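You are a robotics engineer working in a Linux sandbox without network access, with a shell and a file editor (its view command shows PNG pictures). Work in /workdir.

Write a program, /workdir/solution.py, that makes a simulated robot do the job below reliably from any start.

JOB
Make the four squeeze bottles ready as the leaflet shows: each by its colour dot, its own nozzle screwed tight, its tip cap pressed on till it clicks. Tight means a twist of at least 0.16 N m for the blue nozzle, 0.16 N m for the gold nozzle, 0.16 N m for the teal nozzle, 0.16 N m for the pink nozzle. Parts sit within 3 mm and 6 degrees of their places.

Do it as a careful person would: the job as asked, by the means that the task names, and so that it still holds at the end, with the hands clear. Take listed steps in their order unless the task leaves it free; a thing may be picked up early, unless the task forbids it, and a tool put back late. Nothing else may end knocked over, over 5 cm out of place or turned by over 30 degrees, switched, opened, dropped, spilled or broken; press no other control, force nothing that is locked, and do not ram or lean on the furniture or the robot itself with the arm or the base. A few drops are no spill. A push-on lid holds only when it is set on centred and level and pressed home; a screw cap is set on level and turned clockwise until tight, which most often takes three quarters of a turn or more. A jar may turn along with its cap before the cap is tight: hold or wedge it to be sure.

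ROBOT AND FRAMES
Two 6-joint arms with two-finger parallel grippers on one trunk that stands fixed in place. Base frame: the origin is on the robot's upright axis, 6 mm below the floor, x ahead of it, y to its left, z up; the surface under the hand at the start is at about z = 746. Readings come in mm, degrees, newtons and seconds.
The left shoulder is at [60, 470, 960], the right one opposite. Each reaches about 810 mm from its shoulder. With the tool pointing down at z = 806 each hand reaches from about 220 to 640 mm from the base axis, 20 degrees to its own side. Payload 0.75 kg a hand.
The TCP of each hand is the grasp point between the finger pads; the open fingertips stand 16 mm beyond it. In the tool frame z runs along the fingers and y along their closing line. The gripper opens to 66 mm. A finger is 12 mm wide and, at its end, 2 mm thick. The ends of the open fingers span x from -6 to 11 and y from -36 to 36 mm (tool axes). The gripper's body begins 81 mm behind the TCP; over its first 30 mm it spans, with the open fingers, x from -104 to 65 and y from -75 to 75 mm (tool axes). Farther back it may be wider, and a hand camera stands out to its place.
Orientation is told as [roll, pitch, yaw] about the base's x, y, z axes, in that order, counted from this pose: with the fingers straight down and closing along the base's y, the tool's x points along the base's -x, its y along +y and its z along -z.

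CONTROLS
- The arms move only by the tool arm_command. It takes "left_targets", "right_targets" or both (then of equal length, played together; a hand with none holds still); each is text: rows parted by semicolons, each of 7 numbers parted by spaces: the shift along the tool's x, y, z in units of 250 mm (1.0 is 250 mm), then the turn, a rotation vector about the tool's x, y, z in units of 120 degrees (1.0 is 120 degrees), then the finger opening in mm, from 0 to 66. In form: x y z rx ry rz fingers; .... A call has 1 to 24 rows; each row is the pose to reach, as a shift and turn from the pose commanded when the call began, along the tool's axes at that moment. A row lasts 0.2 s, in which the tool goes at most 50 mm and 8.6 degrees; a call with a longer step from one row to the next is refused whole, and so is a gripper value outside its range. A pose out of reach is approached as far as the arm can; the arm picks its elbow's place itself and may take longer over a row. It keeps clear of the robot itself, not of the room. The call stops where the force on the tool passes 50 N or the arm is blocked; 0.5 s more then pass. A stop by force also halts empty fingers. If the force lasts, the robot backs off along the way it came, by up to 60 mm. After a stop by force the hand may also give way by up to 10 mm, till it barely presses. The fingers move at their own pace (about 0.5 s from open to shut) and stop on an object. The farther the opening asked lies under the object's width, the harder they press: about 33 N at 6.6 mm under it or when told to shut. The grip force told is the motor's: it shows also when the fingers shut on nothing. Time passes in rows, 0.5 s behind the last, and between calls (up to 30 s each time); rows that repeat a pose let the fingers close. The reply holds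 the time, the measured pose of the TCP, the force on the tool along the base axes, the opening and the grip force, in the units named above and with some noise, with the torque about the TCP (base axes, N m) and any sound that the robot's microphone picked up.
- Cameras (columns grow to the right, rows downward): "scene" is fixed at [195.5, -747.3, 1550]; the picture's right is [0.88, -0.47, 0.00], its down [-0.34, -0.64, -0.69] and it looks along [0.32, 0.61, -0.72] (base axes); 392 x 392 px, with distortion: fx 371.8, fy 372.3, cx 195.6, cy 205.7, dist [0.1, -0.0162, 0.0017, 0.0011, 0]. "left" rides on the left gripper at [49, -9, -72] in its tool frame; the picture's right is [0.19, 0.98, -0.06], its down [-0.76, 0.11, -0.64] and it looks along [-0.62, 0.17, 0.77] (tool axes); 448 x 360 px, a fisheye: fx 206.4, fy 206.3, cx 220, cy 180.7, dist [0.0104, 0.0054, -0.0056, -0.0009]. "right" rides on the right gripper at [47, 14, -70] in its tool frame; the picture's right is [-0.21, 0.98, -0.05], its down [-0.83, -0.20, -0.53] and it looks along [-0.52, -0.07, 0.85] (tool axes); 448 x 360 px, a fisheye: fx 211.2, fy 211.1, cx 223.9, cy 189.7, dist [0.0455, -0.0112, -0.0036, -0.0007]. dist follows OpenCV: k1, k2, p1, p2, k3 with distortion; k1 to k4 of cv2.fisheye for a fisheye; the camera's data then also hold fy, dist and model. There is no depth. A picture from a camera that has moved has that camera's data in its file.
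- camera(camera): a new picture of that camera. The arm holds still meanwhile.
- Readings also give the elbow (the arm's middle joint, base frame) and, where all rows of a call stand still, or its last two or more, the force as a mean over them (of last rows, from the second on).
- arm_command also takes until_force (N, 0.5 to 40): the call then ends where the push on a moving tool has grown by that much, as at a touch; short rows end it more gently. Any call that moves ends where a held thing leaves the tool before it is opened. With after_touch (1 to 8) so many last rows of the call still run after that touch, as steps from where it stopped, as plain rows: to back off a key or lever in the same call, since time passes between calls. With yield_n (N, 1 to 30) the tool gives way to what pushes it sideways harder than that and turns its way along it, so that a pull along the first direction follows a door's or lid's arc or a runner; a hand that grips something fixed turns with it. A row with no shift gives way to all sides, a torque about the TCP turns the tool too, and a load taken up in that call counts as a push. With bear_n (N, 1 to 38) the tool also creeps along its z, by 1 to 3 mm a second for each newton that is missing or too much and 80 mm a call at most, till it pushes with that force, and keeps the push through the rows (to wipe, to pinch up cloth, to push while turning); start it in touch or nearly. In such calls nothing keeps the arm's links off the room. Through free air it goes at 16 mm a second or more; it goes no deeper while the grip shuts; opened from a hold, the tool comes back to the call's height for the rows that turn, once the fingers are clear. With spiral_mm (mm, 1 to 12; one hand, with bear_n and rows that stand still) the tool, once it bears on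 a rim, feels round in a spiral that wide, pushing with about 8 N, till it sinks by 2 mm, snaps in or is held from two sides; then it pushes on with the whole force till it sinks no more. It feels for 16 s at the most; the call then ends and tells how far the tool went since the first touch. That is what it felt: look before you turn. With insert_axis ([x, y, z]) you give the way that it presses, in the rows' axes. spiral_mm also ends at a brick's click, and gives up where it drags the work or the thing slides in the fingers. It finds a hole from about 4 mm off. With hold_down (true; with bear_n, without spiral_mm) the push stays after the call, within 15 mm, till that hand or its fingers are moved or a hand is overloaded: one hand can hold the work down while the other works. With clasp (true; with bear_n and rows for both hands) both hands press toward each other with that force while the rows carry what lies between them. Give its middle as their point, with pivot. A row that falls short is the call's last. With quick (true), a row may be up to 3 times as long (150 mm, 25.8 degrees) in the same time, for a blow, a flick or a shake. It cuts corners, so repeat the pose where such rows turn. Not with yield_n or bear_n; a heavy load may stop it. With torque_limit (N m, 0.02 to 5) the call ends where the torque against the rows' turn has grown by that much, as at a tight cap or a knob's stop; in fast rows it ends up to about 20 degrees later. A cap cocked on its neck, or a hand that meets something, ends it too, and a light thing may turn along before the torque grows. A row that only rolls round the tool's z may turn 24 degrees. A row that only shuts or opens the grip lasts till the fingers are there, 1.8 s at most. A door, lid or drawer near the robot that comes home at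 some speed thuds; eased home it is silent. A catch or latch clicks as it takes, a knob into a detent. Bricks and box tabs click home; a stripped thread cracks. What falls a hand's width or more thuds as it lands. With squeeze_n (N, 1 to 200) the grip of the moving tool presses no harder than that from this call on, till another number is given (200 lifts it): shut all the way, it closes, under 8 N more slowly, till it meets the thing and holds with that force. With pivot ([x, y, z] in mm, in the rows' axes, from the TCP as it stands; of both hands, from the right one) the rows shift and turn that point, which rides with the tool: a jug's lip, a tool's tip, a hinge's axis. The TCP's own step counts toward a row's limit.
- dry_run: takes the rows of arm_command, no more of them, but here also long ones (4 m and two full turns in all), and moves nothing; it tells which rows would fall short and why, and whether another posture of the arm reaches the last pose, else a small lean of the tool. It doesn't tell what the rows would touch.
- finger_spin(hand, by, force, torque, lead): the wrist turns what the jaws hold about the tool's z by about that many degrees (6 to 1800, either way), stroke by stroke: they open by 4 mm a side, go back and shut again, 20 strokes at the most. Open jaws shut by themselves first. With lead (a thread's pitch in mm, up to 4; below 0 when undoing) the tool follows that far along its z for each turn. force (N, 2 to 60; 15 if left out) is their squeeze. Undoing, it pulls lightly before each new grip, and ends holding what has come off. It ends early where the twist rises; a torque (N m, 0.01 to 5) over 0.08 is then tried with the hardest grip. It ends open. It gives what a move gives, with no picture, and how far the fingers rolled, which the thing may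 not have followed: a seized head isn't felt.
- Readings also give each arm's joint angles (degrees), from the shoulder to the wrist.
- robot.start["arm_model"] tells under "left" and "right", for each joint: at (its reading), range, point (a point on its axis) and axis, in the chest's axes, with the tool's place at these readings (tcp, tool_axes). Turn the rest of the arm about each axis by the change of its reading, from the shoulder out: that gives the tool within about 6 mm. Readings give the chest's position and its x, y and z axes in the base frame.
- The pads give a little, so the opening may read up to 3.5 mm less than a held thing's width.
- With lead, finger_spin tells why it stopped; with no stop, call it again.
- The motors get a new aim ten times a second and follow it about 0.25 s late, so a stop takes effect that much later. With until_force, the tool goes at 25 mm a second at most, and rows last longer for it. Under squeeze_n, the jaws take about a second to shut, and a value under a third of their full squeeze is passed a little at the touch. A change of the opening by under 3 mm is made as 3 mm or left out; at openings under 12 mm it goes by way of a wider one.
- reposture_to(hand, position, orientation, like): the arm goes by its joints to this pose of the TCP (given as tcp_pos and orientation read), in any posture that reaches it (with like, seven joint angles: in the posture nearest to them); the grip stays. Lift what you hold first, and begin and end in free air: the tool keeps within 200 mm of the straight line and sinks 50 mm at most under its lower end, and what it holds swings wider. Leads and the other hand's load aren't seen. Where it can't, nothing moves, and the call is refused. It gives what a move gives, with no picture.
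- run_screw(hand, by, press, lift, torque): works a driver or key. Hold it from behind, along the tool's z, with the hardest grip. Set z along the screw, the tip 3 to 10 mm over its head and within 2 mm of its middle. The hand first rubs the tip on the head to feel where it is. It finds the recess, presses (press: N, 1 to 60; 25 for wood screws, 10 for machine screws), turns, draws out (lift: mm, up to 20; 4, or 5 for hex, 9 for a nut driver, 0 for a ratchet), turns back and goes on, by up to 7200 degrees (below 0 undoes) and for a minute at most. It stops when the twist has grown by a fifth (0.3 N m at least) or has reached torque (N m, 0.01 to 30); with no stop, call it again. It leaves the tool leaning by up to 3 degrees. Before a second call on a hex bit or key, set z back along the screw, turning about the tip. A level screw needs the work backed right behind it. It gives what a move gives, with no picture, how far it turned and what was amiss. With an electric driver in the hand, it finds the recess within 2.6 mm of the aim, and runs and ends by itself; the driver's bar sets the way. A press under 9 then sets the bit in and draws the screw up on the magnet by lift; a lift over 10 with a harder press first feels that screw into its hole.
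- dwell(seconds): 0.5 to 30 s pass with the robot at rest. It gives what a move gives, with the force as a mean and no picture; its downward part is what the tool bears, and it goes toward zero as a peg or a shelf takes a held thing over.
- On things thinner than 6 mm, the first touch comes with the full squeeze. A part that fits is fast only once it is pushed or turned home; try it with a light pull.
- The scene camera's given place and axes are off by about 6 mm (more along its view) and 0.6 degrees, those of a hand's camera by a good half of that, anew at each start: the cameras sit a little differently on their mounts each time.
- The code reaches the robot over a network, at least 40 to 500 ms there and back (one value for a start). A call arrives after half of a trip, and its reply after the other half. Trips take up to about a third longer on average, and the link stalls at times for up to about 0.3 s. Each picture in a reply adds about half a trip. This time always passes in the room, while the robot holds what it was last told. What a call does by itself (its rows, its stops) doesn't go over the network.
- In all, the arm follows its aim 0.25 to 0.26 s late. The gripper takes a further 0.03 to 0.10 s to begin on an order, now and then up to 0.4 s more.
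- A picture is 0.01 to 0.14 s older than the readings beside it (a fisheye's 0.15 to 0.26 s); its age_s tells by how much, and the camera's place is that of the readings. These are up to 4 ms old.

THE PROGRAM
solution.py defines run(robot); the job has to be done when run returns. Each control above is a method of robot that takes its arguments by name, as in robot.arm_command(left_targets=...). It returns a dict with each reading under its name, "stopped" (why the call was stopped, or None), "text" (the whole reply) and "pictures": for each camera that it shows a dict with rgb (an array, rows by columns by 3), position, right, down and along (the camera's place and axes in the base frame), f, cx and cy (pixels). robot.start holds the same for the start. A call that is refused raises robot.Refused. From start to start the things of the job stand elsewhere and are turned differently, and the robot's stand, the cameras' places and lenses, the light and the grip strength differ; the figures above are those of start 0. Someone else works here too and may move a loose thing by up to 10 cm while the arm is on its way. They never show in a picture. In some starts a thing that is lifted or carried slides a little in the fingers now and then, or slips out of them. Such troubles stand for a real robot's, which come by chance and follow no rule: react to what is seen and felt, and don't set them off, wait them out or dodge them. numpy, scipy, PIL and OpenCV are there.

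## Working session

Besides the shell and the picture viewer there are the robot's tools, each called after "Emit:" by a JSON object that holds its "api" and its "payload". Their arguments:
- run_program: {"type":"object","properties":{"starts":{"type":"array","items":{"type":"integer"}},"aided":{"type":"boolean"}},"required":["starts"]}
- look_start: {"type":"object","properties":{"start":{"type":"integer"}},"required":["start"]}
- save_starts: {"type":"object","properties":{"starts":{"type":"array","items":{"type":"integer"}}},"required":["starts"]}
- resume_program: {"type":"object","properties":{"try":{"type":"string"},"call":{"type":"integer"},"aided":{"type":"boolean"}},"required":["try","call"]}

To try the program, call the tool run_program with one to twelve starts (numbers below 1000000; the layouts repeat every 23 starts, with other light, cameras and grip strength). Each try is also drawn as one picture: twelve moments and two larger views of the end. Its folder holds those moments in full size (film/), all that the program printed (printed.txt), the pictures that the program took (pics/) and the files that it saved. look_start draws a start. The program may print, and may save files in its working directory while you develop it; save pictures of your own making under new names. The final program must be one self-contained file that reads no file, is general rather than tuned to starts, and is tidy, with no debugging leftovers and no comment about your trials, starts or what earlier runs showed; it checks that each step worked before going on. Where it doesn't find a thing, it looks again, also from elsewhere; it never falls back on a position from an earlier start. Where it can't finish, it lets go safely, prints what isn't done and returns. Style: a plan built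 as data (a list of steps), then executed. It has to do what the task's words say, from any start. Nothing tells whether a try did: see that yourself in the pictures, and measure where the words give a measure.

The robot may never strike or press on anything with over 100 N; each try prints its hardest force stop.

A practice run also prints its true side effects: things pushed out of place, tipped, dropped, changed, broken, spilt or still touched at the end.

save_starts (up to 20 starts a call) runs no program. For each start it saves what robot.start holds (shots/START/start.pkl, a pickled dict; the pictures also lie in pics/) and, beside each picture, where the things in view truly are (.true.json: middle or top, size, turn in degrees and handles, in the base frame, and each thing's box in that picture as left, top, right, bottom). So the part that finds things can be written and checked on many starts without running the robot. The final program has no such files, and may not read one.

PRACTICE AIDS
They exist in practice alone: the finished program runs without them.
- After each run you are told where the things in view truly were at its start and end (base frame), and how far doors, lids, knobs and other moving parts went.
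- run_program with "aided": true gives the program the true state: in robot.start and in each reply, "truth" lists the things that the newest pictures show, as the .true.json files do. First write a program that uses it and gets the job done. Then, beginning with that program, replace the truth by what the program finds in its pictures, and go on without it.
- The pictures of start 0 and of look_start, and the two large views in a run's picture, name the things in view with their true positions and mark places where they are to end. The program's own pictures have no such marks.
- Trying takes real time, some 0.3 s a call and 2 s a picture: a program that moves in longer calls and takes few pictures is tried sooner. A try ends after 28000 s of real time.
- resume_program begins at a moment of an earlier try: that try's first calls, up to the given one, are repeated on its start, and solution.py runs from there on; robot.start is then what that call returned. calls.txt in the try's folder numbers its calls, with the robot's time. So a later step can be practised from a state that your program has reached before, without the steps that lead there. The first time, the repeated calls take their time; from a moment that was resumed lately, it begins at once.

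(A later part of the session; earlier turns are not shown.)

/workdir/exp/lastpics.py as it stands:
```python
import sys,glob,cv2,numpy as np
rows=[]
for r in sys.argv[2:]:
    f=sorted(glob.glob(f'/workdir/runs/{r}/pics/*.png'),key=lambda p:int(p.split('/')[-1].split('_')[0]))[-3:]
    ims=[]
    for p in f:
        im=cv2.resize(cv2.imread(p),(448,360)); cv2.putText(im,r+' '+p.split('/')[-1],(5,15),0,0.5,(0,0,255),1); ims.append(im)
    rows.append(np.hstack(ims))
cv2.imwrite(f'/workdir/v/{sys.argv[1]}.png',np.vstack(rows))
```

Emit:
{"api": "run_program", "payload": {"starts": [412,413,414,415,416,417,418,419,420,421,422,423]}}

```text
start 412: the program ran to its end; ended at 3587 s after 2226 calls; force stops 0; side effects: none; picture: runs/072_start412/film.png
truly, at the start (base frame, mm): squeeze bottle holder middle [536.0, -135.0, 760.0], turned 176.0 degrees; blue squeeze bottle middle [489.0, 197.0, 797.0], turned -80.0 degrees; gold squeeze bottle middle [647.0, 122.0, 797.0], turned -127.0 degrees; teal squeeze bottle middle [549.0, 275.0, 797.0], turned 156.0 degrees; pink squeeze bottle middle [658.0, 240.0, 797.0], turned 110.0 degrees; blue nozzle middle [701.0, -507.0, 752.0], turned -81.0 degrees; gold nozzle middle [618.0, -298.0, 761.0], turned 122.0 degrees; teal nozzle middle [624.0, -397.0, 761.0], turned 11.0 degrees; pink nozzle middle [531.0, -423.0, 761.0], turned -26.0 degrees; blue tip cap middle [382.0, -336.0, 756.0], turned -144.0 degrees; gold tip cap middle [330.0, -433.0, 747.0], turned 1.0 degrees; teal tip cap middle [372.0, -250.0, 756.0], turned 113.0 degrees; pink tip cap middle [395.0, -376.0, 760.0], turned 82.0 degrees; nozzle board middle [504.0, -351.0, 745.0], turned -88.0 degrees; bottle board middle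 [630.0, 203.0, 745.0], turned -110.0 degrees; bottle rack leaflet middle [827.0, -131.0, 875.0], turned -101.0 degrees
truly, at the end (base frame, mm): squeeze bottle holder middle [538.0, -134.0, 760.0], turned 175.0 degrees; blue squeeze bottle middle [633.0, -151.0, 800.0], turned -7.0 degrees; gold squeeze bottle middle [569.0, -145.0, 800.0], turned 173.0 degrees; teal squeeze bottle middle [506.0, -138.0, 800.0], turned -95.0 degrees; pink squeeze bottle middle [442.0, -133.0, 800.0], turned 175.0 degrees; blue nozzle middle [633.0, -151.0, 855.0], turned 143.0 degrees; gold nozzle middle [569.0, -145.0, 855.0], turned -135.0 degrees; teal nozzle middle [506.0, -138.0, 855.0], turned -48.0 degrees; pink nozzle middle [442.0, -133.0, 855.0], turned -113.0 degrees; blue tip cap middle [633.0, -151.0, 874.0], turned -107.0 degrees; gold tip cap middle [569.0, -145.0, 874.0], turned -53.0 degrees; teal tip cap middle [506.0, -138.0, 874.0], turned -86.0 degrees; pink tip cap middle [442.0, -133.0, 874.0], turned -163.0 degrees; nozzle board middle [504.0, -351.0, 745.0], turned -88.0 degrees
All four bottles are ready.

start 413: the program ran to its end; ended at 2940 s after 2018 calls; force stops 0; side effects: none; picture: runs/072_start413/film.png
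truly, at the start (base frame, mm): squeeze bottle holder middle [498.0, 121.0, 768.0], turned 111.0 degrees; blue squeeze bottle middle [350.0, 532.0, 805.0], turned 57.0 degrees; gold squeeze bottle middle [275.0, 506.0, 805.0], turned 70.0 degrees; teal squeeze bottle middle [327.0, 341.0, 805.0], turned 131.0 degrees; pink squeeze bottle middle [386.0, 486.0, 805.0], turned -29.0 degrees; blue nozzle middle [521.0, -190.0, 772.0], turned 87.0 degrees; gold nozzle middle [668.0, -166.0, 772.0], turned -3.0 degrees; teal nozzle middle [698.0, -105.0, 763.0], turned 173.0 degrees; pink nozzle middle [578.0, -98.0, 772.0], turned -40.0 degrees; blue tip cap middle [423.0, -98.0, 764.0], turned 177.0 degrees; gold tip cap middle [460.0, -312.0, 764.0], turned -140.0 degrees; teal tip cap middle [440.0, -185.0, 764.0], turned 16.0 degrees; pink tip cap middle [431.0, -208.0, 764.0], turned 144.0 degrees
truly, at the end (base frame, mm): squeeze bottle holder middle [498.0, 120.0, 768.0], turned 110.0 degrees; blue squeeze bottle middle [524.0, 29.0, 807.0], turned -162.0 degrees; gold squeeze bottle middle [502.0, 88.0, 807.0], turned 108.0 degrees; teal squeeze bottle middle [480.0, 147.0, 807.0], turned 108.0 degrees; pink squeeze bottle middle [458.0, 206.0, 807.0], turned 19.0 degrees; blue nozzle middle [524.0, 29.0, 862.0], turned -33.0 degrees; gold nozzle middle [502.0, 88.0, 862.0], turned -49.0 degrees; teal nozzle middle [480.0, 147.0, 862.0], turned -3.0 degrees; pink nozzle middle [458.0, 206.0, 862.0], turned -43.0 degrees; blue tip cap middle [524.0, 29.0, 881.0], turned -95.0 degrees; gold tip cap middle [502.0, 88.0, 881.0], turned -161.0 degrees; teal tip cap middle [480.0, 147.0, 881.0], turned -153.0 degrees; pink tip cap middle [458.0, 206.0, 881.0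], turned -138.0 degrees; bottle board middle [415.0, 460.0, 753.0], turned -64.0 degrees
All four bottles are ready.

start 414: the program ran to its end; ended at 3031 s after 2484 calls; force stops 0; side effects: none; picture: runs/072_start414/film.png
truly, at the start (base frame, mm): squeeze bottle holder middle [580.0, -228.0, 766.0], turned -12.0 degrees; blue squeeze bottle middle [564.0, 260.0, 804.0], turned 74.0 degrees; gold squeeze bottle middle [620.0, 38.0, 804.0], turned 157.0 degrees; teal squeeze bottle middle [687.0, 218.0, 804.0], turned 171.0 degrees; pink squeeze bottle middle [559.0, 185.0, 804.0], turned 171.0 degrees; blue nozzle middle [591.0, -555.0, 777.0], turned 87.0 degrees; gold nozzle middle [623.0, -378.0, 770.0], turned -58.0 degrees; teal nozzle middle [656.0, -433.0, 770.0], turned -44.0 degrees; pink nozzle middle [539.0, -484.0, 770.0], turned -27.0 degrees; blue tip cap middle [392.0, -399.0, 753.0], turned -50.0 degrees; gold tip cap middle [444.0, -524.0, 762.0], turned 54.0 degrees; teal tip cap middle [514.0, -337.0, 762.0], turned -99.0 degrees; pink tip cap middle [308.0, -428.0, 753.0], turned -25.0 degrees; nozzle board middle [559.0, -473.0, 751.0], turned -105.0 degrees; bottle board middle [631.0, 148.0, 751.0], turned -117.0 degrees
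truly, at the end (base frame, mm): squeeze bottle holder middle [581.0, -228.0, 766.0], turned -12.0 degrees; blue squeeze bottle middle [486.0, -200.0, 807.0], turned -103.0 degrees; pink squeeze bottle middle [678.0, -240.0, 807.0], turned -14.0 degrees; pink nozzle middle [678.0, -240.0, 864.0], turned 131.0 degrees; blue tip cap middle [486.0, -200.0, 883.0], turned 174.0 degrees; gold tip cap middle [550.0, -213.0, 883.0], turned -178.0 degrees; teal tip cap middle [614.0, -226.0, 883.0], turned -107.0 degrees; pink tip cap middle [678.0, -240.0, 883.0], turned -145.0 degrees; nozzle board middle [559.0, -473.0, 751.0], turned -105.0 degrees
All four bottles are ready.

start 415: the program ran to its end; ended at 2645 s after 2125 calls; force stops 0; side effects: none; picture: runs/072_start415/film.png
truly, at the start (base frame, mm): squeeze bottle holder middle [510.0, 148.0, 764.0], turned -45.0 degrees; blue squeeze bottle middle [342.0, 368.0, 800.0], turned 28.0 degrees; gold squeeze bottle middle [380.0, 545.0, 800.0], turned 100.0 degrees; teal squeeze bottle middle [547.0, 465.0, 800.0], turned 165.0 degrees; pink squeeze bottle middle [553.0, 555.0, 800.0], turned 147.0 degrees; blue nozzle middle [710.0, -226.0, 768.0], turned -102.0 degrees; gold nozzle middle [608.0, -155.0, 768.0], turned 27.0 degrees; teal nozzle middle [635.0, -50.0, 768.0], turned 6.0 degrees; pink nozzle middle [655.0, -132.0, 768.0], turned -108.0 degrees; blue tip cap middle [495.0, -213.0, 760.0], turned 149.0 degrees; gold tip cap middle [448.0, -141.0, 760.0], turned -3.0 degrees; teal tip cap middle [421.0, -76.0, 760.0], turned -120.0 degrees; pink tip cap middle [443.0, -262.0, 760.0], turned 62.0 degrees; bottle board middle [493.0, 451.0, 749.0], turned -94.0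 degrees; nozzle board middle [565.0, -159.0, 749.0], turned -82.0 degrees
truly, at the end (base frame, mm): squeeze bottle holder middle [509.0, 147.0, 764.0], turned -47.0 degrees; blue squeeze bottle middle [452.0, 220.0, 802.0], turned 41.0 degrees; gold squeeze bottle middle [494.0, 175.0, 802.0], turned 41.0 degrees; teal squeeze bottle middle [536.0, 130.0, 802.0], turned -138.0 degrees; pink squeeze bottle middle [578.0, 85.0, 802.0], turned 42.0 degrees; blue nozzle middle [452.0, 220.0, 855.0], turned 139.0 degrees; gold nozzle middle [494.0, 175.0, 855.0], turned -56.0 degrees; teal nozzle middle [536.0, 130.0, 855.0], turned -56.0 degrees; pink nozzle middle [578.0, 85.0, 855.0], turned -32.0 degrees; blue tip cap middle [452.0, 220.0, 873.0], turned -88.0 degrees; gold tip cap middle [494.0, 175.0, 873.0], turned -100.0 degrees; teal tip cap middle [536.0, 130.0, 873.0], turned -97.0 degrees; pink tip cap middle [578.0, 85.0, 873.0], turned -164.0 degrees; bottle board middle [493.0, 451.0, 749.0], turned -94.0 degrees
All four bottles are ready.

start 416: the program ran to its end; ended at 3676 s after 2528 calls; force stops 0; side effects: none; picture: runs/072_start416/film.png
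truly, at the start (base frame, mm): squeeze bottle holder middle [471.0, -66.0, 752.0], turned 88.0 degrees; blue squeeze bottle middle [416.0, 250.0, 789.0], turned 100.0 degrees; gold squeeze bottle middle [322.0, 274.0, 789.0], turned 86.0 degrees; teal squeeze bottle middle [394.0, 43.0, 752.0], turned 174.0 degrees; pink squeeze bottle middle [517.0, 144.0, 789.0], turned -53.0 degrees; blue nozzle middle [630.0, -478.0, 747.0], turned 62.0 degrees; gold nozzle middle [643.0, -283.0, 755.0], turned 153.0 degrees; teal nozzle middle [652.0, -339.0, 755.0], turned -167.0 degrees; pink nozzle middle [547.0, -326.0, 755.0], turned -63.0 degrees; blue tip cap middle [247.0, -252.0, 739.0], turned -57.0 degrees; gold tip cap middle [467.0, -427.0, 747.0], turned 62.0 degrees; teal tip cap middle [391.0, -250.0, 747.0], turned -51.0 degrees; pink tip cap middle [250.0, -328.0, 739.0], turned 138.0 degrees; bottle board middle [452.0, 241.0, 736.0], turned -89.0 degrees; nozzle board middle [530.0, -351.0, 736.0], turned -86.0 degrees
truly, at the end (base frame, mm): squeeze bottle holder middle [470.0, -66.0, 752.0], turned 88.0 degrees; blue squeeze bottle middle [457.0, -163.0, 792.0], turned 86.0 degrees; gold squeeze bottle middle [461.0, -98.0, 792.0], turned -4.0 degrees; teal squeeze bottle middle [463.0, -33.0, 792.0], turned -94.0 degrees; pink squeeze bottle middle [466.0, 32.0, 792.0], turned -94.0 degrees; blue nozzle middle [457.0, -163.0, 849.0], turned -156.0 degrees; gold nozzle middle [461.0, -98.0, 849.0], turned -144.0 degrees; teal nozzle middle [463.0, -33.0, 849.0], turned -114.0 degrees; pink nozzle middle [466.0, 32.0, 849.0], turned -119.0 degrees; blue tip cap middle [457.0, -163.0, 868.0], turned -90.0 degrees; gold tip cap middle [461.0, -98.0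, 868.0], turned -101.0 degrees; teal tip cap middle [463.0, -33.0, 868.0], turned -102.0 degrees; pink tip cap middle [466.0, 32.0, 868.0], turned -143.0 degrees; nozzle board middle [529.0, -352.0, 736.0], turned -86.0 degrees; bottle board middle [452.0, 241.0, 736.0], turned -89.0 degrees
Setback: the blue bottle has slipped out of the fingers
Setback: the blue bottle does not go in
All four bottles are ready.

start 417: the program ran to its end; ended at 2742 s after 2325 calls; force stops 0; side effects: none; picture: runs/072_start417/film.png
truly, at the start (base frame, mm): squeeze bottle holder middle [579.0, -78.0, 766.0], turned 54.0 degrees; blue squeeze bottle middle [662.0, 145.0, 803.0], turned 145.0 degrees; gold squeeze bottle middle [590.0, 325.0, 803.0], turned -117.0 degrees; teal squeeze bottle middle [428.0, 199.0, 803.0], turned 102.0 degrees; pink squeeze bottle middle [514.0, 183.0, 803.0], turned -111.0 degrees; blue nozzle middle [570.0, -472.0, 776.0], turned 134.0 degrees; gold nozzle middle [621.0, -242.0, 769.0], turned 10.0 degrees; teal nozzle middle [640.0, -309.0, 769.0], turned -142.0 degrees; pink nozzle middle [534.0, -303.0, 769.0], turned 47.0 degrees; blue tip cap middle [365.0, -363.0, 761.0], turned -72.0 degrees; gold tip cap middle [383.0, -416.0, 761.0], turned -148.0 degrees; teal tip cap middle [336.0, -221.0, 752.0], turned -30.0 degrees; pink tip cap middle [410.0, -376.0, 765.0], turned -54.0 degrees; nozzle board middle [503.0, -364.0, 750.0], turned -95.0 degrees; bottle board middle [576.0, 228.0, 750.0], turned -101.0 degrees
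truly, at the end (base frame, mm): squeeze bottle holder middle [579.0, -78.0, 766.0], turned 54.0 degrees; blue squeeze bottle middle [514.0, -153.0, 807.0], turned 51.0 degrees; gold squeeze bottle middle [553.0, -100.0, 807.0], turned 142.0 degrees; teal squeeze bottle middle [592.0, -47.0, 807.0], turned 51.0 degrees; pink squeeze bottle middle [631.0, 7.0, 807.0], turned -38.0 degrees; blue nozzle middle [514.0, -153.0, 864.0], turned -165.0 degrees; gold nozzle middle [553.0, -100.0, 864.0], turned -69.0 degrees; teal nozzle middle [592.0, -47.0, 864.0], turned -61.0 degrees; pink nozzle middle [631.0, 7.0, 864.0], turned -50.0 degrees; blue tip cap middle [514.0, -153.0, 884.0], turned -131.0 degrees; gold tip cap middle [553.0, -100.0, 884.0], turned -108.0 degrees; teal tip cap middle [592.0, -47.0, 884.0], turned -171.0 degrees; pink tip cap middle [631.0, 7.0, 884.0], turned 71.0 degrees; nozzle board middle [502.0, -364.0, 750.0], turned -95.0 degrees; bottle board middle [576.0, 228.0, 750.0], turned -101.0 degrees
All four bottles are ready.

start 418: the program ran to its end; ended at 3742 s after 2469 calls; force stops 0; side effects: none; picture: runs/072_start418/film.png
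truly, at the start (base frame, mm): squeeze bottle holder middle [597.0, 154.0, 754.0], turned -73.0 degrees; blue squeeze bottle middle [434.0, 605.0, 791.0], turned 50.0 degrees; gold squeeze bottle middle [535.0, 401.0, 791.0], turned -37.0 degrees; teal squeeze bottle middle [435.0, 447.0, 791.0], turned -13.0 degrees; pink squeeze bottle middle [633.0, 544.0, 791.0], turned 134.0 degrees; blue nozzle middle [582.0, -73.0, 757.0], turned 149.0 degrees; gold nozzle middle [587.0, -251.0, 757.0], turned -136.0 degrees; teal nozzle middle [645.0, -24.0, 757.0], turned 140.0 degrees; pink nozzle middle [525.0, -92.0, 757.0], turned 134.0 degrees; blue tip cap middle [436.0, -171.0, 749.0], turned -103.0 degrees; gold tip cap middle [306.0, -191.0, 740.0], turned 68.0 degrees; teal tip cap middle [440.0, -31.0, 749.0], turned -103.0 degrees; pink tip cap middle [455.0, -94.0, 749.0], turned -114.0 degrees; nozzle board middle [535.0, -136.0, 738.0], turned -92.0 degrees
truly, at the end (base frame, mm): squeeze bottle holder middle [599.0, 153.0, 754.0], turned -76.0 degrees; blue squeeze bottle middle [583.0, 250.0, 794.0], turned -167.0 degrees; gold squeeze bottle middle [599.0, 186.0, 794.0], turned -167.0 degrees; teal squeeze bottle middle [614.0, 123.0, 794.0], turned -166.0 degrees; pink squeeze bottle middle [630.0, 60.0, 794.0], turned 103.0 degrees; blue nozzle middle [583.0, 250.0, 851.0], turned 76.0 degrees; gold nozzle middle [599.0, 186.0, 851.0], turned -39.0 degrees; teal nozzle middle [614.0, 123.0, 851.0], turned -126.0 degrees; pink nozzle middle [630.0, 60.0, 851.0], turned 169.0 degrees; blue tip cap middle [583.0, 250.0, 870.0], turned -36.0 degrees; gold tip cap middle [599.0, 186.0, 870.0], turned -77.0 degrees; teal tip cap middle [614.0, 123.0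, 870.0], turned -42.0 degrees; pink tip cap middle [630.0, 60.0, 870.0], turned -163.0 degrees; bottle board middle [536.0, 484.0, 738.0], turned -103.0 degrees
All four bottles are ready.

start 419: the program ran to its end; ended at 2567 s after 1897 calls; force stops 0; side effects: none; picture: runs/072_start419/film.png
truly, at the start (base frame, mm): squeeze bottle holder middle [467.0, -100.0, 769.0], turned -93.0 degrees; blue squeeze bottle middle [509.0, 341.0, 807.0], turned -178.0 degrees; gold squeeze bottle middle [608.0, 135.0, 807.0], turned 152.0 degrees; teal squeeze bottle middle [407.0, 131.0, 797.0], turned -53.0 degrees; pink squeeze bottle middle [549.0, 200.0, 807.0], turned 22.0 degrees; blue nozzle middle [462.0, -557.0, 773.0], turned 78.0 degrees; gold nozzle middle [437.0, -435.0, 773.0], turned 49.0 degrees; teal nozzle middle [508.0, -457.0, 773.0], turned -179.0 degrees; pink nozzle middle [543.0, -369.0, 773.0], turned 131.0 degrees; blue tip cap middle [257.0, -300.0, 755.0], turned 39.0 degrees; gold tip cap middle [297.0, -454.0, 765.0], turned 66.0 degrees; teal tip cap middle [334.0, -327.0, 765.0], turned -98.0 degrees; pink tip cap middle [341.0, -457.0, 765.0], turned 34.0 degrees; nozzle board middle [428.0, -430.0, 754.0], turned -103.0 degrees; bottle board middle [576.0, 216.0, 754.0], turned -118.0 degrees
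truly, at the end (base frame, mm): squeeze bottle holder middle [463.0, -103.0, 769.0], turned -94.0 degrees; blue squeeze bottle middle [478.0, -6.0, 809.0], turned -6.0 degrees; gold squeeze bottle middle [474.0, -71.0, 809.0], turned 84.0 degrees; teal squeeze bottle middle [469.0, -136.0, 809.0], turned -6.0 degrees; pink squeeze bottle middle [464.0, -201.0, 809.0], turned -7.0 degrees; blue nozzle middle [478.0, -6.0, 866.0], turned -177.0 degrees; gold nozzle middle [474.0, -71.0, 866.0], turned 175.0 degrees; teal nozzle middle [469.0, -136.0, 866.0], turned 175.0 degrees; pink nozzle middle [464.0, -201.0, 866.0], turned 162.0 degrees; blue tip cap middle [478.0, -6.0, 885.0], turned -170.0 degrees; gold tip cap middle [474.0, -71.0, 885.0], turned 160.0 degrees; teal tip cap middle [469.0, -136.0, 885.0], turned -169.0 degrees; pink tip cap middle [464.0, -201.0, 885.0], turned -111.0 degrees; nozzle board middle [428.0, -430.0, 754.0], turned -103.0 degrees; bottle board middle [576.0, 216.0, 754.0], turned -118.0 degrees
All four bottles are ready.

start 420: the program ran to its end; ended at 3416 s after 2323 calls; force stops 0; side effects: none; picture: runs/072_start420/film.png
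truly, at the start (base frame, mm): squeeze bottle holder middle [517.0, 30.0, 752.0], turned -12.0 degrees; blue squeeze bottle middle [486.0, 240.0, 789.0], turned -40.0 degrees; gold squeeze bottle middle [456.0, 361.0, 789.0], turned -173.0 degrees; teal squeeze bottle middle [579.0, 353.0, 789.0], turned -155.0 degrees; pink squeeze bottle middle [555.0, 222.0, 789.0], turned 38.0 degrees; blue nozzle middle [511.0, -377.0, 756.0], turned -96.0 degrees; gold nozzle middle [662.0, -226.0, 743.0], turned 23.0 degrees; teal nozzle middle [626.0, -360.0, 756.0], turned 121.0 degrees; pink nozzle middle [605.0, -430.0, 756.0], turned -148.0 degrees; blue tip cap middle [401.0, -292.0, 739.0], turned 52.0 degrees; gold tip cap middle [362.0, -351.0, 739.0], turned -77.0 degrees; teal tip cap middle [443.0, -197.0, 739.0], turned -44.0 degrees; pink tip cap middle [415.0, -400.0, 739.0], turned -33.0 degrees; nozzle board middle [611.0, -356.0, 737.0], turned -109.0 degrees
truly, at the end (base frame, mm): squeeze bottle holder middle [518.0, 30.0, 752.0], turned -12.0 degrees; blue squeeze bottle middle [427.0, 57.0, 791.0], turned -14.0 degrees; gold squeeze bottle middle [488.0, 44.0, 791.0], turned 76.0 degrees; teal squeeze bottle middle [550.0, 31.0, 791.0], turned -104.0 degrees; pink squeeze bottle middle [612.0, 18.0, 791.0], turned -14.0 degrees; blue nozzle middle [427.0, 57.0, 846.0], turned -139.0 degrees; gold nozzle middle [488.0, 44.0, 846.0], turned -59.0 degrees; teal nozzle middle [550.0, 31.0, 846.0], turned -159.0 degrees; pink nozzle middle [612.0, 18.0, 846.0], turned -179.0 degrees; blue tip cap middle [427.0, 57.0, 864.0], turned -159.0 degrees; gold tip cap middle [488.0, 44.0, 864.0], turned -161.0 degrees; teal tip cap middle [550.0, 31.0,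 864.0], turned -109.0 degrees; pink tip cap middle [612.0, 18.0, 864.0], turned -129.0 degrees; nozzle board middle [611.0, -356.0, 737.0], turned -109.0 degrees; bottle board middle [557.0, 268.0, 737.0], turned -85.0 degrees
All four bottles are ready.

start 421: the program ran to its end; ended at 3379 s after 2217 calls; force stops 0; side effects: none; picture: runs/072_start421/film.png
truly, at the start (base frame, mm): squeeze bottle holder middle [505.0, -150.0, 762.0], turned 11.0 degrees; blue squeeze bottle middle [555.0, 295.0, 797.0], turned 8.0 degrees; gold squeeze bottle middle [571.0, 228.0, 797.0], turned -8.0 degrees; teal squeeze bottle middle [341.0, 89.0, 789.0], turned -129.0 degrees; pink squeeze bottle middle [420.0, 231.0, 797.0], turned -104.0 degrees; blue nozzle middle [480.0, -399.0, 765.0], turned -90.0 degrees; gold nozzle middle [615.0, -328.0, 765.0], turned -16.0 degrees; teal nozzle middle [602.0, -437.0, 765.0], turned -148.0 degrees; pink nozzle middle [576.0, -387.0, 765.0], turned -37.0 degrees; blue tip cap middle [251.0, -302.0, 749.0], turned 70.0 degrees; gold tip cap middle [413.0, -445.0, 758.0], turned 94.0 degrees; teal tip cap middle [422.0, -275.0, 758.0], turned -111.0 degrees; pink tip cap middle [318.0, -380.0, 749.0], turned -117.0 degrees; nozzle board middle [484.0, -398.0, 747.0], turned -92.0 degrees; bottle board middle [541.0, 185.0, 747.0], turned -92.0 degrees
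truly, at the end (base frame, mm): squeeze bottle holder middle [506.0, -150.0, 762.0], turned 10.0 degrees; blue squeeze bottle middle [413.0, -158.0, 800.0], turned -82.0 degrees; gold squeeze bottle middle [474.0, -148.0, 800.0], turned 98.0 degrees; teal squeeze bottle middle [535.0, -137.0, 800.0], turned -172.0 degrees; pink squeeze bottle middle [597.0, -125.0, 800.0], turned -171.0 degrees; blue nozzle middle [413.0, -158.0, 854.0], turned 118.0 degrees; gold nozzle middle [474.0, -148.0, 854.0], turned 117.0 degrees; teal nozzle middle [535.0, -137.0, 854.0], turned 120.0 degrees; pink nozzle middle [597.0, -125.0, 854.0], turned 108.0 degrees; blue tip cap middle [413.0, -158.0, 873.0], turned 162.0 degrees; gold tip cap middle [474.0, -148.0, 873.0], turned -112.0 degrees; teal tip cap middle [535.0, -137.0, 873.0], turned -79.0 degrees; pink tip cap middle [597.0, -125.0, 873.0], turned -104.0 degrees; nozzle board middle [484.0, -398.0, 747.0], turned -92.0 degrees; bottle board middle [541.0, 185.0, 747.0], turned -92.0 degrees
All four bottles are ready.

start 422: the program ran to its end; ended at 2726 s after 1980 calls; force stops 0; side effects: none; picture: runs/072_start422/film.png
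truly, at the start (base frame, mm): squeeze bottle holder middle [487.0, -2.0, 765.0], turned 78.0 degrees; blue squeeze bottle middle [601.0, 192.0, 803.0], turned -123.0 degrees; gold squeeze bottle middle [457.0, 384.0, 793.0], turned 133.0 degrees; teal squeeze bottle middle [730.0, 369.0, 803.0], turned 126.0 degrees; pink squeeze bottle middle [489.0, 272.0, 803.0], turned -107.0 degrees; blue nozzle middle [591.0, -301.0, 770.0], turned -65.0 degrees; gold nozzle middle [543.0, -214.0, 770.0], turned -65.0 degrees; teal nozzle middle [428.0, -234.0, 770.0], turned 176.0 degrees; pink nozzle middle [539.0, -415.0, 770.0], turned -52.0 degrees; blue tip cap middle [344.0, -211.0, 752.0], turned -93.0 degrees; gold tip cap middle [407.0, -275.0, 762.0], turned -127.0 degrees; teal tip cap middle [303.0, -153.0, 752.0], turned -32.0 degrees; pink tip cap middle [384.0, -329.0, 762.0], turned -15.0 degrees; nozzle board middle [490.0, -293.0, 751.0], turned -99.0 degrees
truly, at the end (base frame, mm): squeeze bottle holder middle [486.0, -1.0, 765.0], turned 78.0 degrees; blue squeeze bottle middle [459.0, -93.0, 805.0], turned -103.0 degrees; gold squeeze bottle middle [472.0, -31.0, 805.0], turned -13.0 degrees; teal squeeze bottle middle [485.0, 31.0, 805.0], turned 76.0 degrees; pink squeeze bottle middle [498.0, 94.0, 805.0], turned 167.0 degrees; blue nozzle middle [459.0, -93.0, 860.0], turned -142.0 degrees; gold nozzle middle [472.0, -31.0, 860.0], turned -132.0 degrees; teal nozzle middle [485.0, 31.0, 860.0], turned -128.0 degrees; pink nozzle middle [498.0, 94.0, 860.0], turned -153.0 degrees; blue tip cap middle [459.0, -93.0, 879.0], turned 180.0 degrees; gold tip cap middle [472.0, -31.0, 879.0], turned -170.0 degrees; teal tip cap middle [485.0,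 31.0, 879.0], turned 41.0 degrees; pink tip cap middle [498.0, 94.0, 879.0], turned -147.0 degrees; nozzle board middle [490.0, -293.0, 751.0], turned -99.0 degrees; bottle board middle [623.0, 301.0, 751.0], turned -115.0 degrees
All four bottles are ready.

start 423: the program ran to its end; ended at 4272 s after 3164 calls; force stops 0; side effects: none; picture: runs/072_start423/film.png
truly, at the start (base frame, mm): squeeze bottle holder middle [624.0, 87.0, 760.0], turned -116.0 degrees; blue squeeze bottle middle [696.0, 341.0, 798.0], turned -151.0 degrees; gold squeeze bottle middle [360.0, 348.0, 788.0], turned 25.0 degrees; teal squeeze bottle middle [435.0, 317.0, 788.0], turned 70.0 degrees; pink squeeze bottle middle [618.0, 360.0, 798.0], turned -25.0 degrees; blue nozzle middle [628.0, -353.0, 755.0], turned 68.0 degrees; gold nozzle middle [637.0, -275.0, 764.0], turned 78.0 degrees; teal nozzle middle [646.0, -86.0, 764.0], turned 148.0 degrees; pink nozzle middle [547.0, -292.0, 764.0], turned 33.0 degrees; blue tip cap middle [406.0, -133.0, 756.0], turned 71.0 degrees; gold tip cap middle [308.0, -291.0, 746.0], turned 12.0 degrees; teal tip cap middle [421.0, -189.0, 756.0], turned -170.0 degrees; pink tip cap middle [471.0, -302.0, 756.0], turned -93.0 degrees; nozzle board middle [562.0, -224.0, 745.0], turned -79.0 degrees
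truly, at the end (base frame, mm): squeeze bottle holder middle [626.0, 87.0, 760.0], turned -117.0 degrees; blue squeeze bottle middle [678.0, 171.0, 800.0], turned 152.0 degrees; gold squeeze bottle middle [648.0, 111.0, 800.0], turned -27.0 degrees; teal squeeze bottle middle [617.0, 54.0, 800.0], turned -28.0 degrees; pink squeeze bottle middle [589.0, -4.0, 800.0], turned -118.0 degrees; blue nozzle middle [678.0, 171.0, 857.0], turned 111.0 degrees; gold nozzle middle [648.0, 111.0, 857.0], turned 152.0 degrees; teal nozzle middle [617.0, 54.0, 857.0], turned -114.0 degrees; pink nozzle middle [589.0, -4.0, 857.0], turned 179.0 degrees; blue tip cap middle [678.0, 171.0, 877.0], turned 125.0 degrees; gold tip cap middle [648.0, 111.0, 877.0], turned 0.0 degrees; teal tip cap middle [617.0, 54.0, 877.0], turned -136.0 degrees; pink tip cap middle [589.0, -4.0, 877.0], turned -134.0 degrees; bottle board middle [645.0, 400.0, 745.0], turned -101.0 degrees; nozzle board middle [562.0, -224.0, 745.0], turned -79.0 degrees
All four bottles are ready.
```

```bash
cd /workdir; cmp solution.py runs/072_start423/solution.py && echo "solution.py = build of the last tally"; python3 exp/lastpics.py last072 072_start414 072_start416; grep -n -i -w -E "truth|pickle|open\(.*\.|debug|TESTCLICK|INJECT" solution.py; grep -n -E "^(import|from) |print\(" solution.py; python3 -m pyflakes solution.py 2>&1 | head
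```

```text
solution.py = build of the last tally
7:import itertools
8:from dataclasses import dataclass, field
9:from functools import cached_property, lru_cache
11:import cv2
12:import numpy as np
13:from scipy.linalg import block_diag
14:from scipy.spatial import ConvexHull
15:from scipy.spatial.transform import Rotation
2087:        print(f"Setback: {trouble}")
2122:    print("Not done: " + "; ".join(left) if left else "All four bottles are ready.")
python3.13: No module named pyflakes
```

View /workdir/v/last072.png

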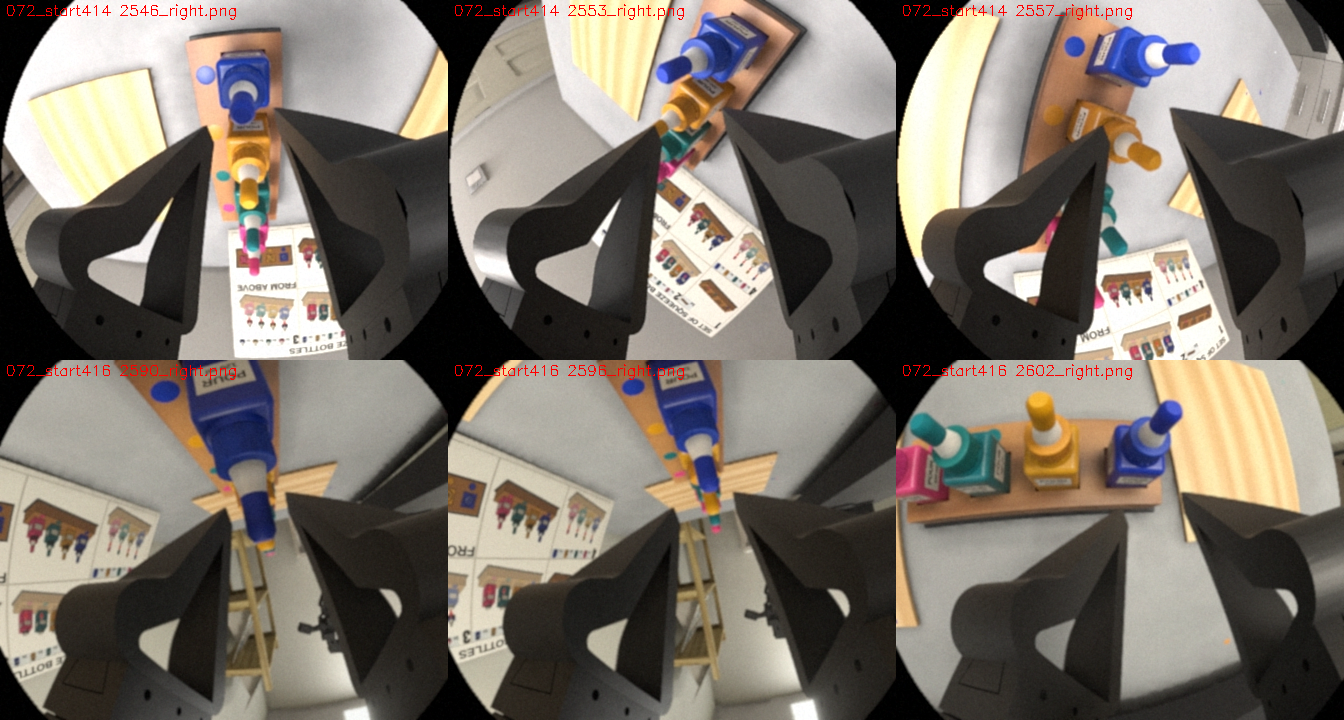

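View /workdir/runs/072_start416/film.png

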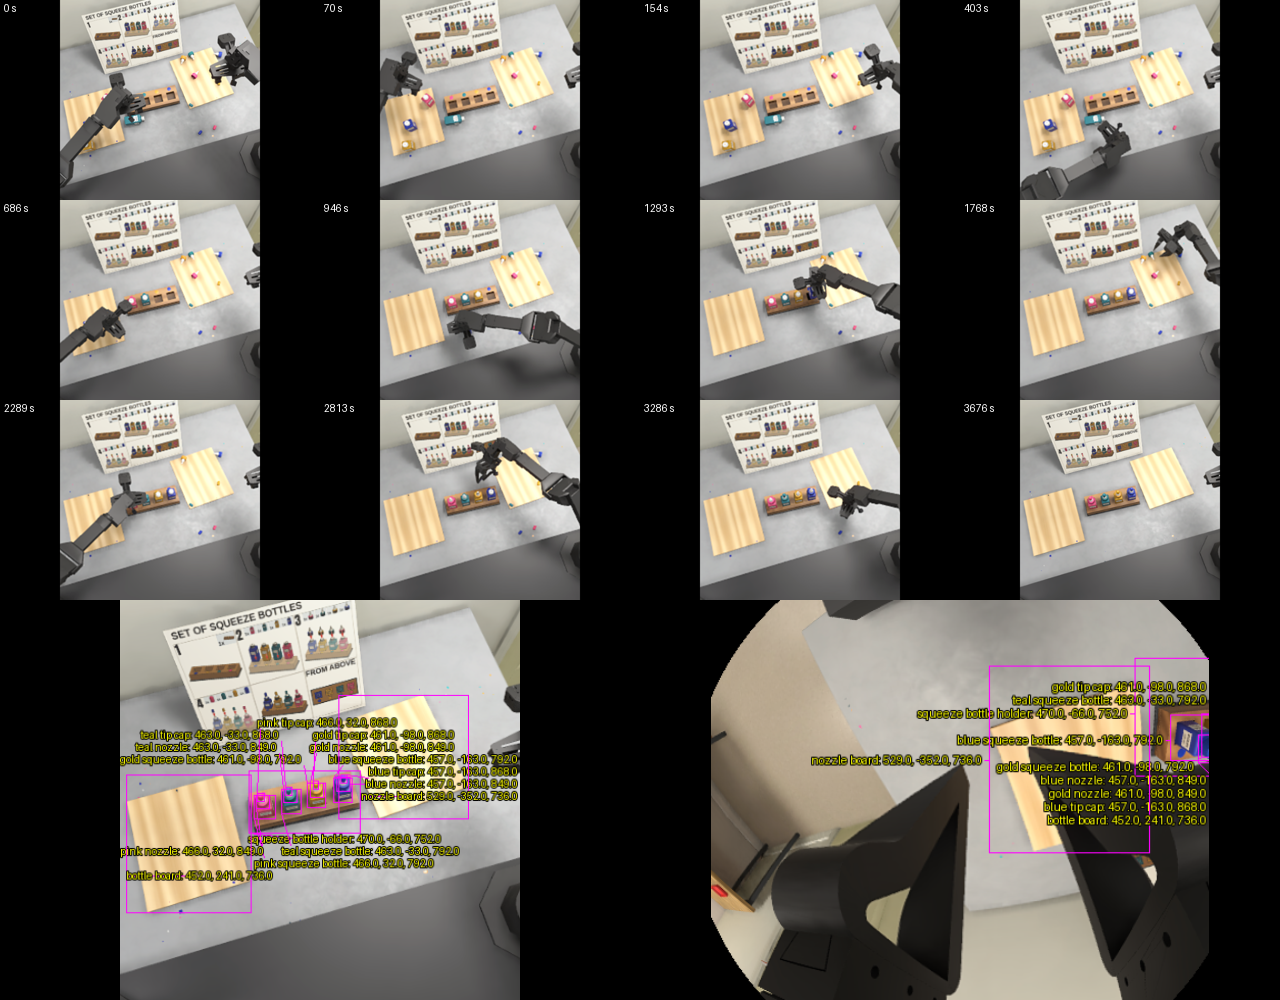

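```bash
cd /workdir; grep -v "All four" runs/0{56,69,72}_*/printed.txt | sed 's#runs/##; s#/printed.txt##' | cut -c1-140 | uniq -c; for b in 056 069 072; do echo $b $(grep -l "All four" runs/${b}_*/printed.txt | wc -l) of $(ls -d runs/${b}_* | wc -l); done; cmp solution.py exp/solution_072.py && echo final build in place
```

```text
      1 056_start233:Setback: the gold pocket is not where it was
      1 056_start236:Setback: the pink tip cap has not clicked
      2 056_start236:Setback: the pink tip cap is not to be seen
      1 056_start236:Setback: the left arm has left its way
      5 056_start236:Setback: the pink tip cap is not to be seen
      1 056_start236:Not done: press the pink tip cap on till it clicks
      1 056_start237:Setback: the holder has not been seen often enough to calibrate the arms
      1 069_start400:Setback: the pink pocket is not where it was
      1 069_start403:Setback: the blue nozzle has not stayed in its place
      1 069_start406:Setback: the blue pocket is not where it was
      1 069_start407:Setback: the pink pocket is not where it was
      1 069_start411:Setback: stopped (left hand): the held thing left the tool; the commanded pose is now the measured one
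      1 069_start411:Setback: the teal bottle has slipped out of the fingers
      1 072_start416:Setback: the blue bottle has slipped out of the fingers
      1 072_start416:Setback: the blue bottle does not go in
056 11 of 12
069 12 of 12
072 12 of 12
final build in place
```

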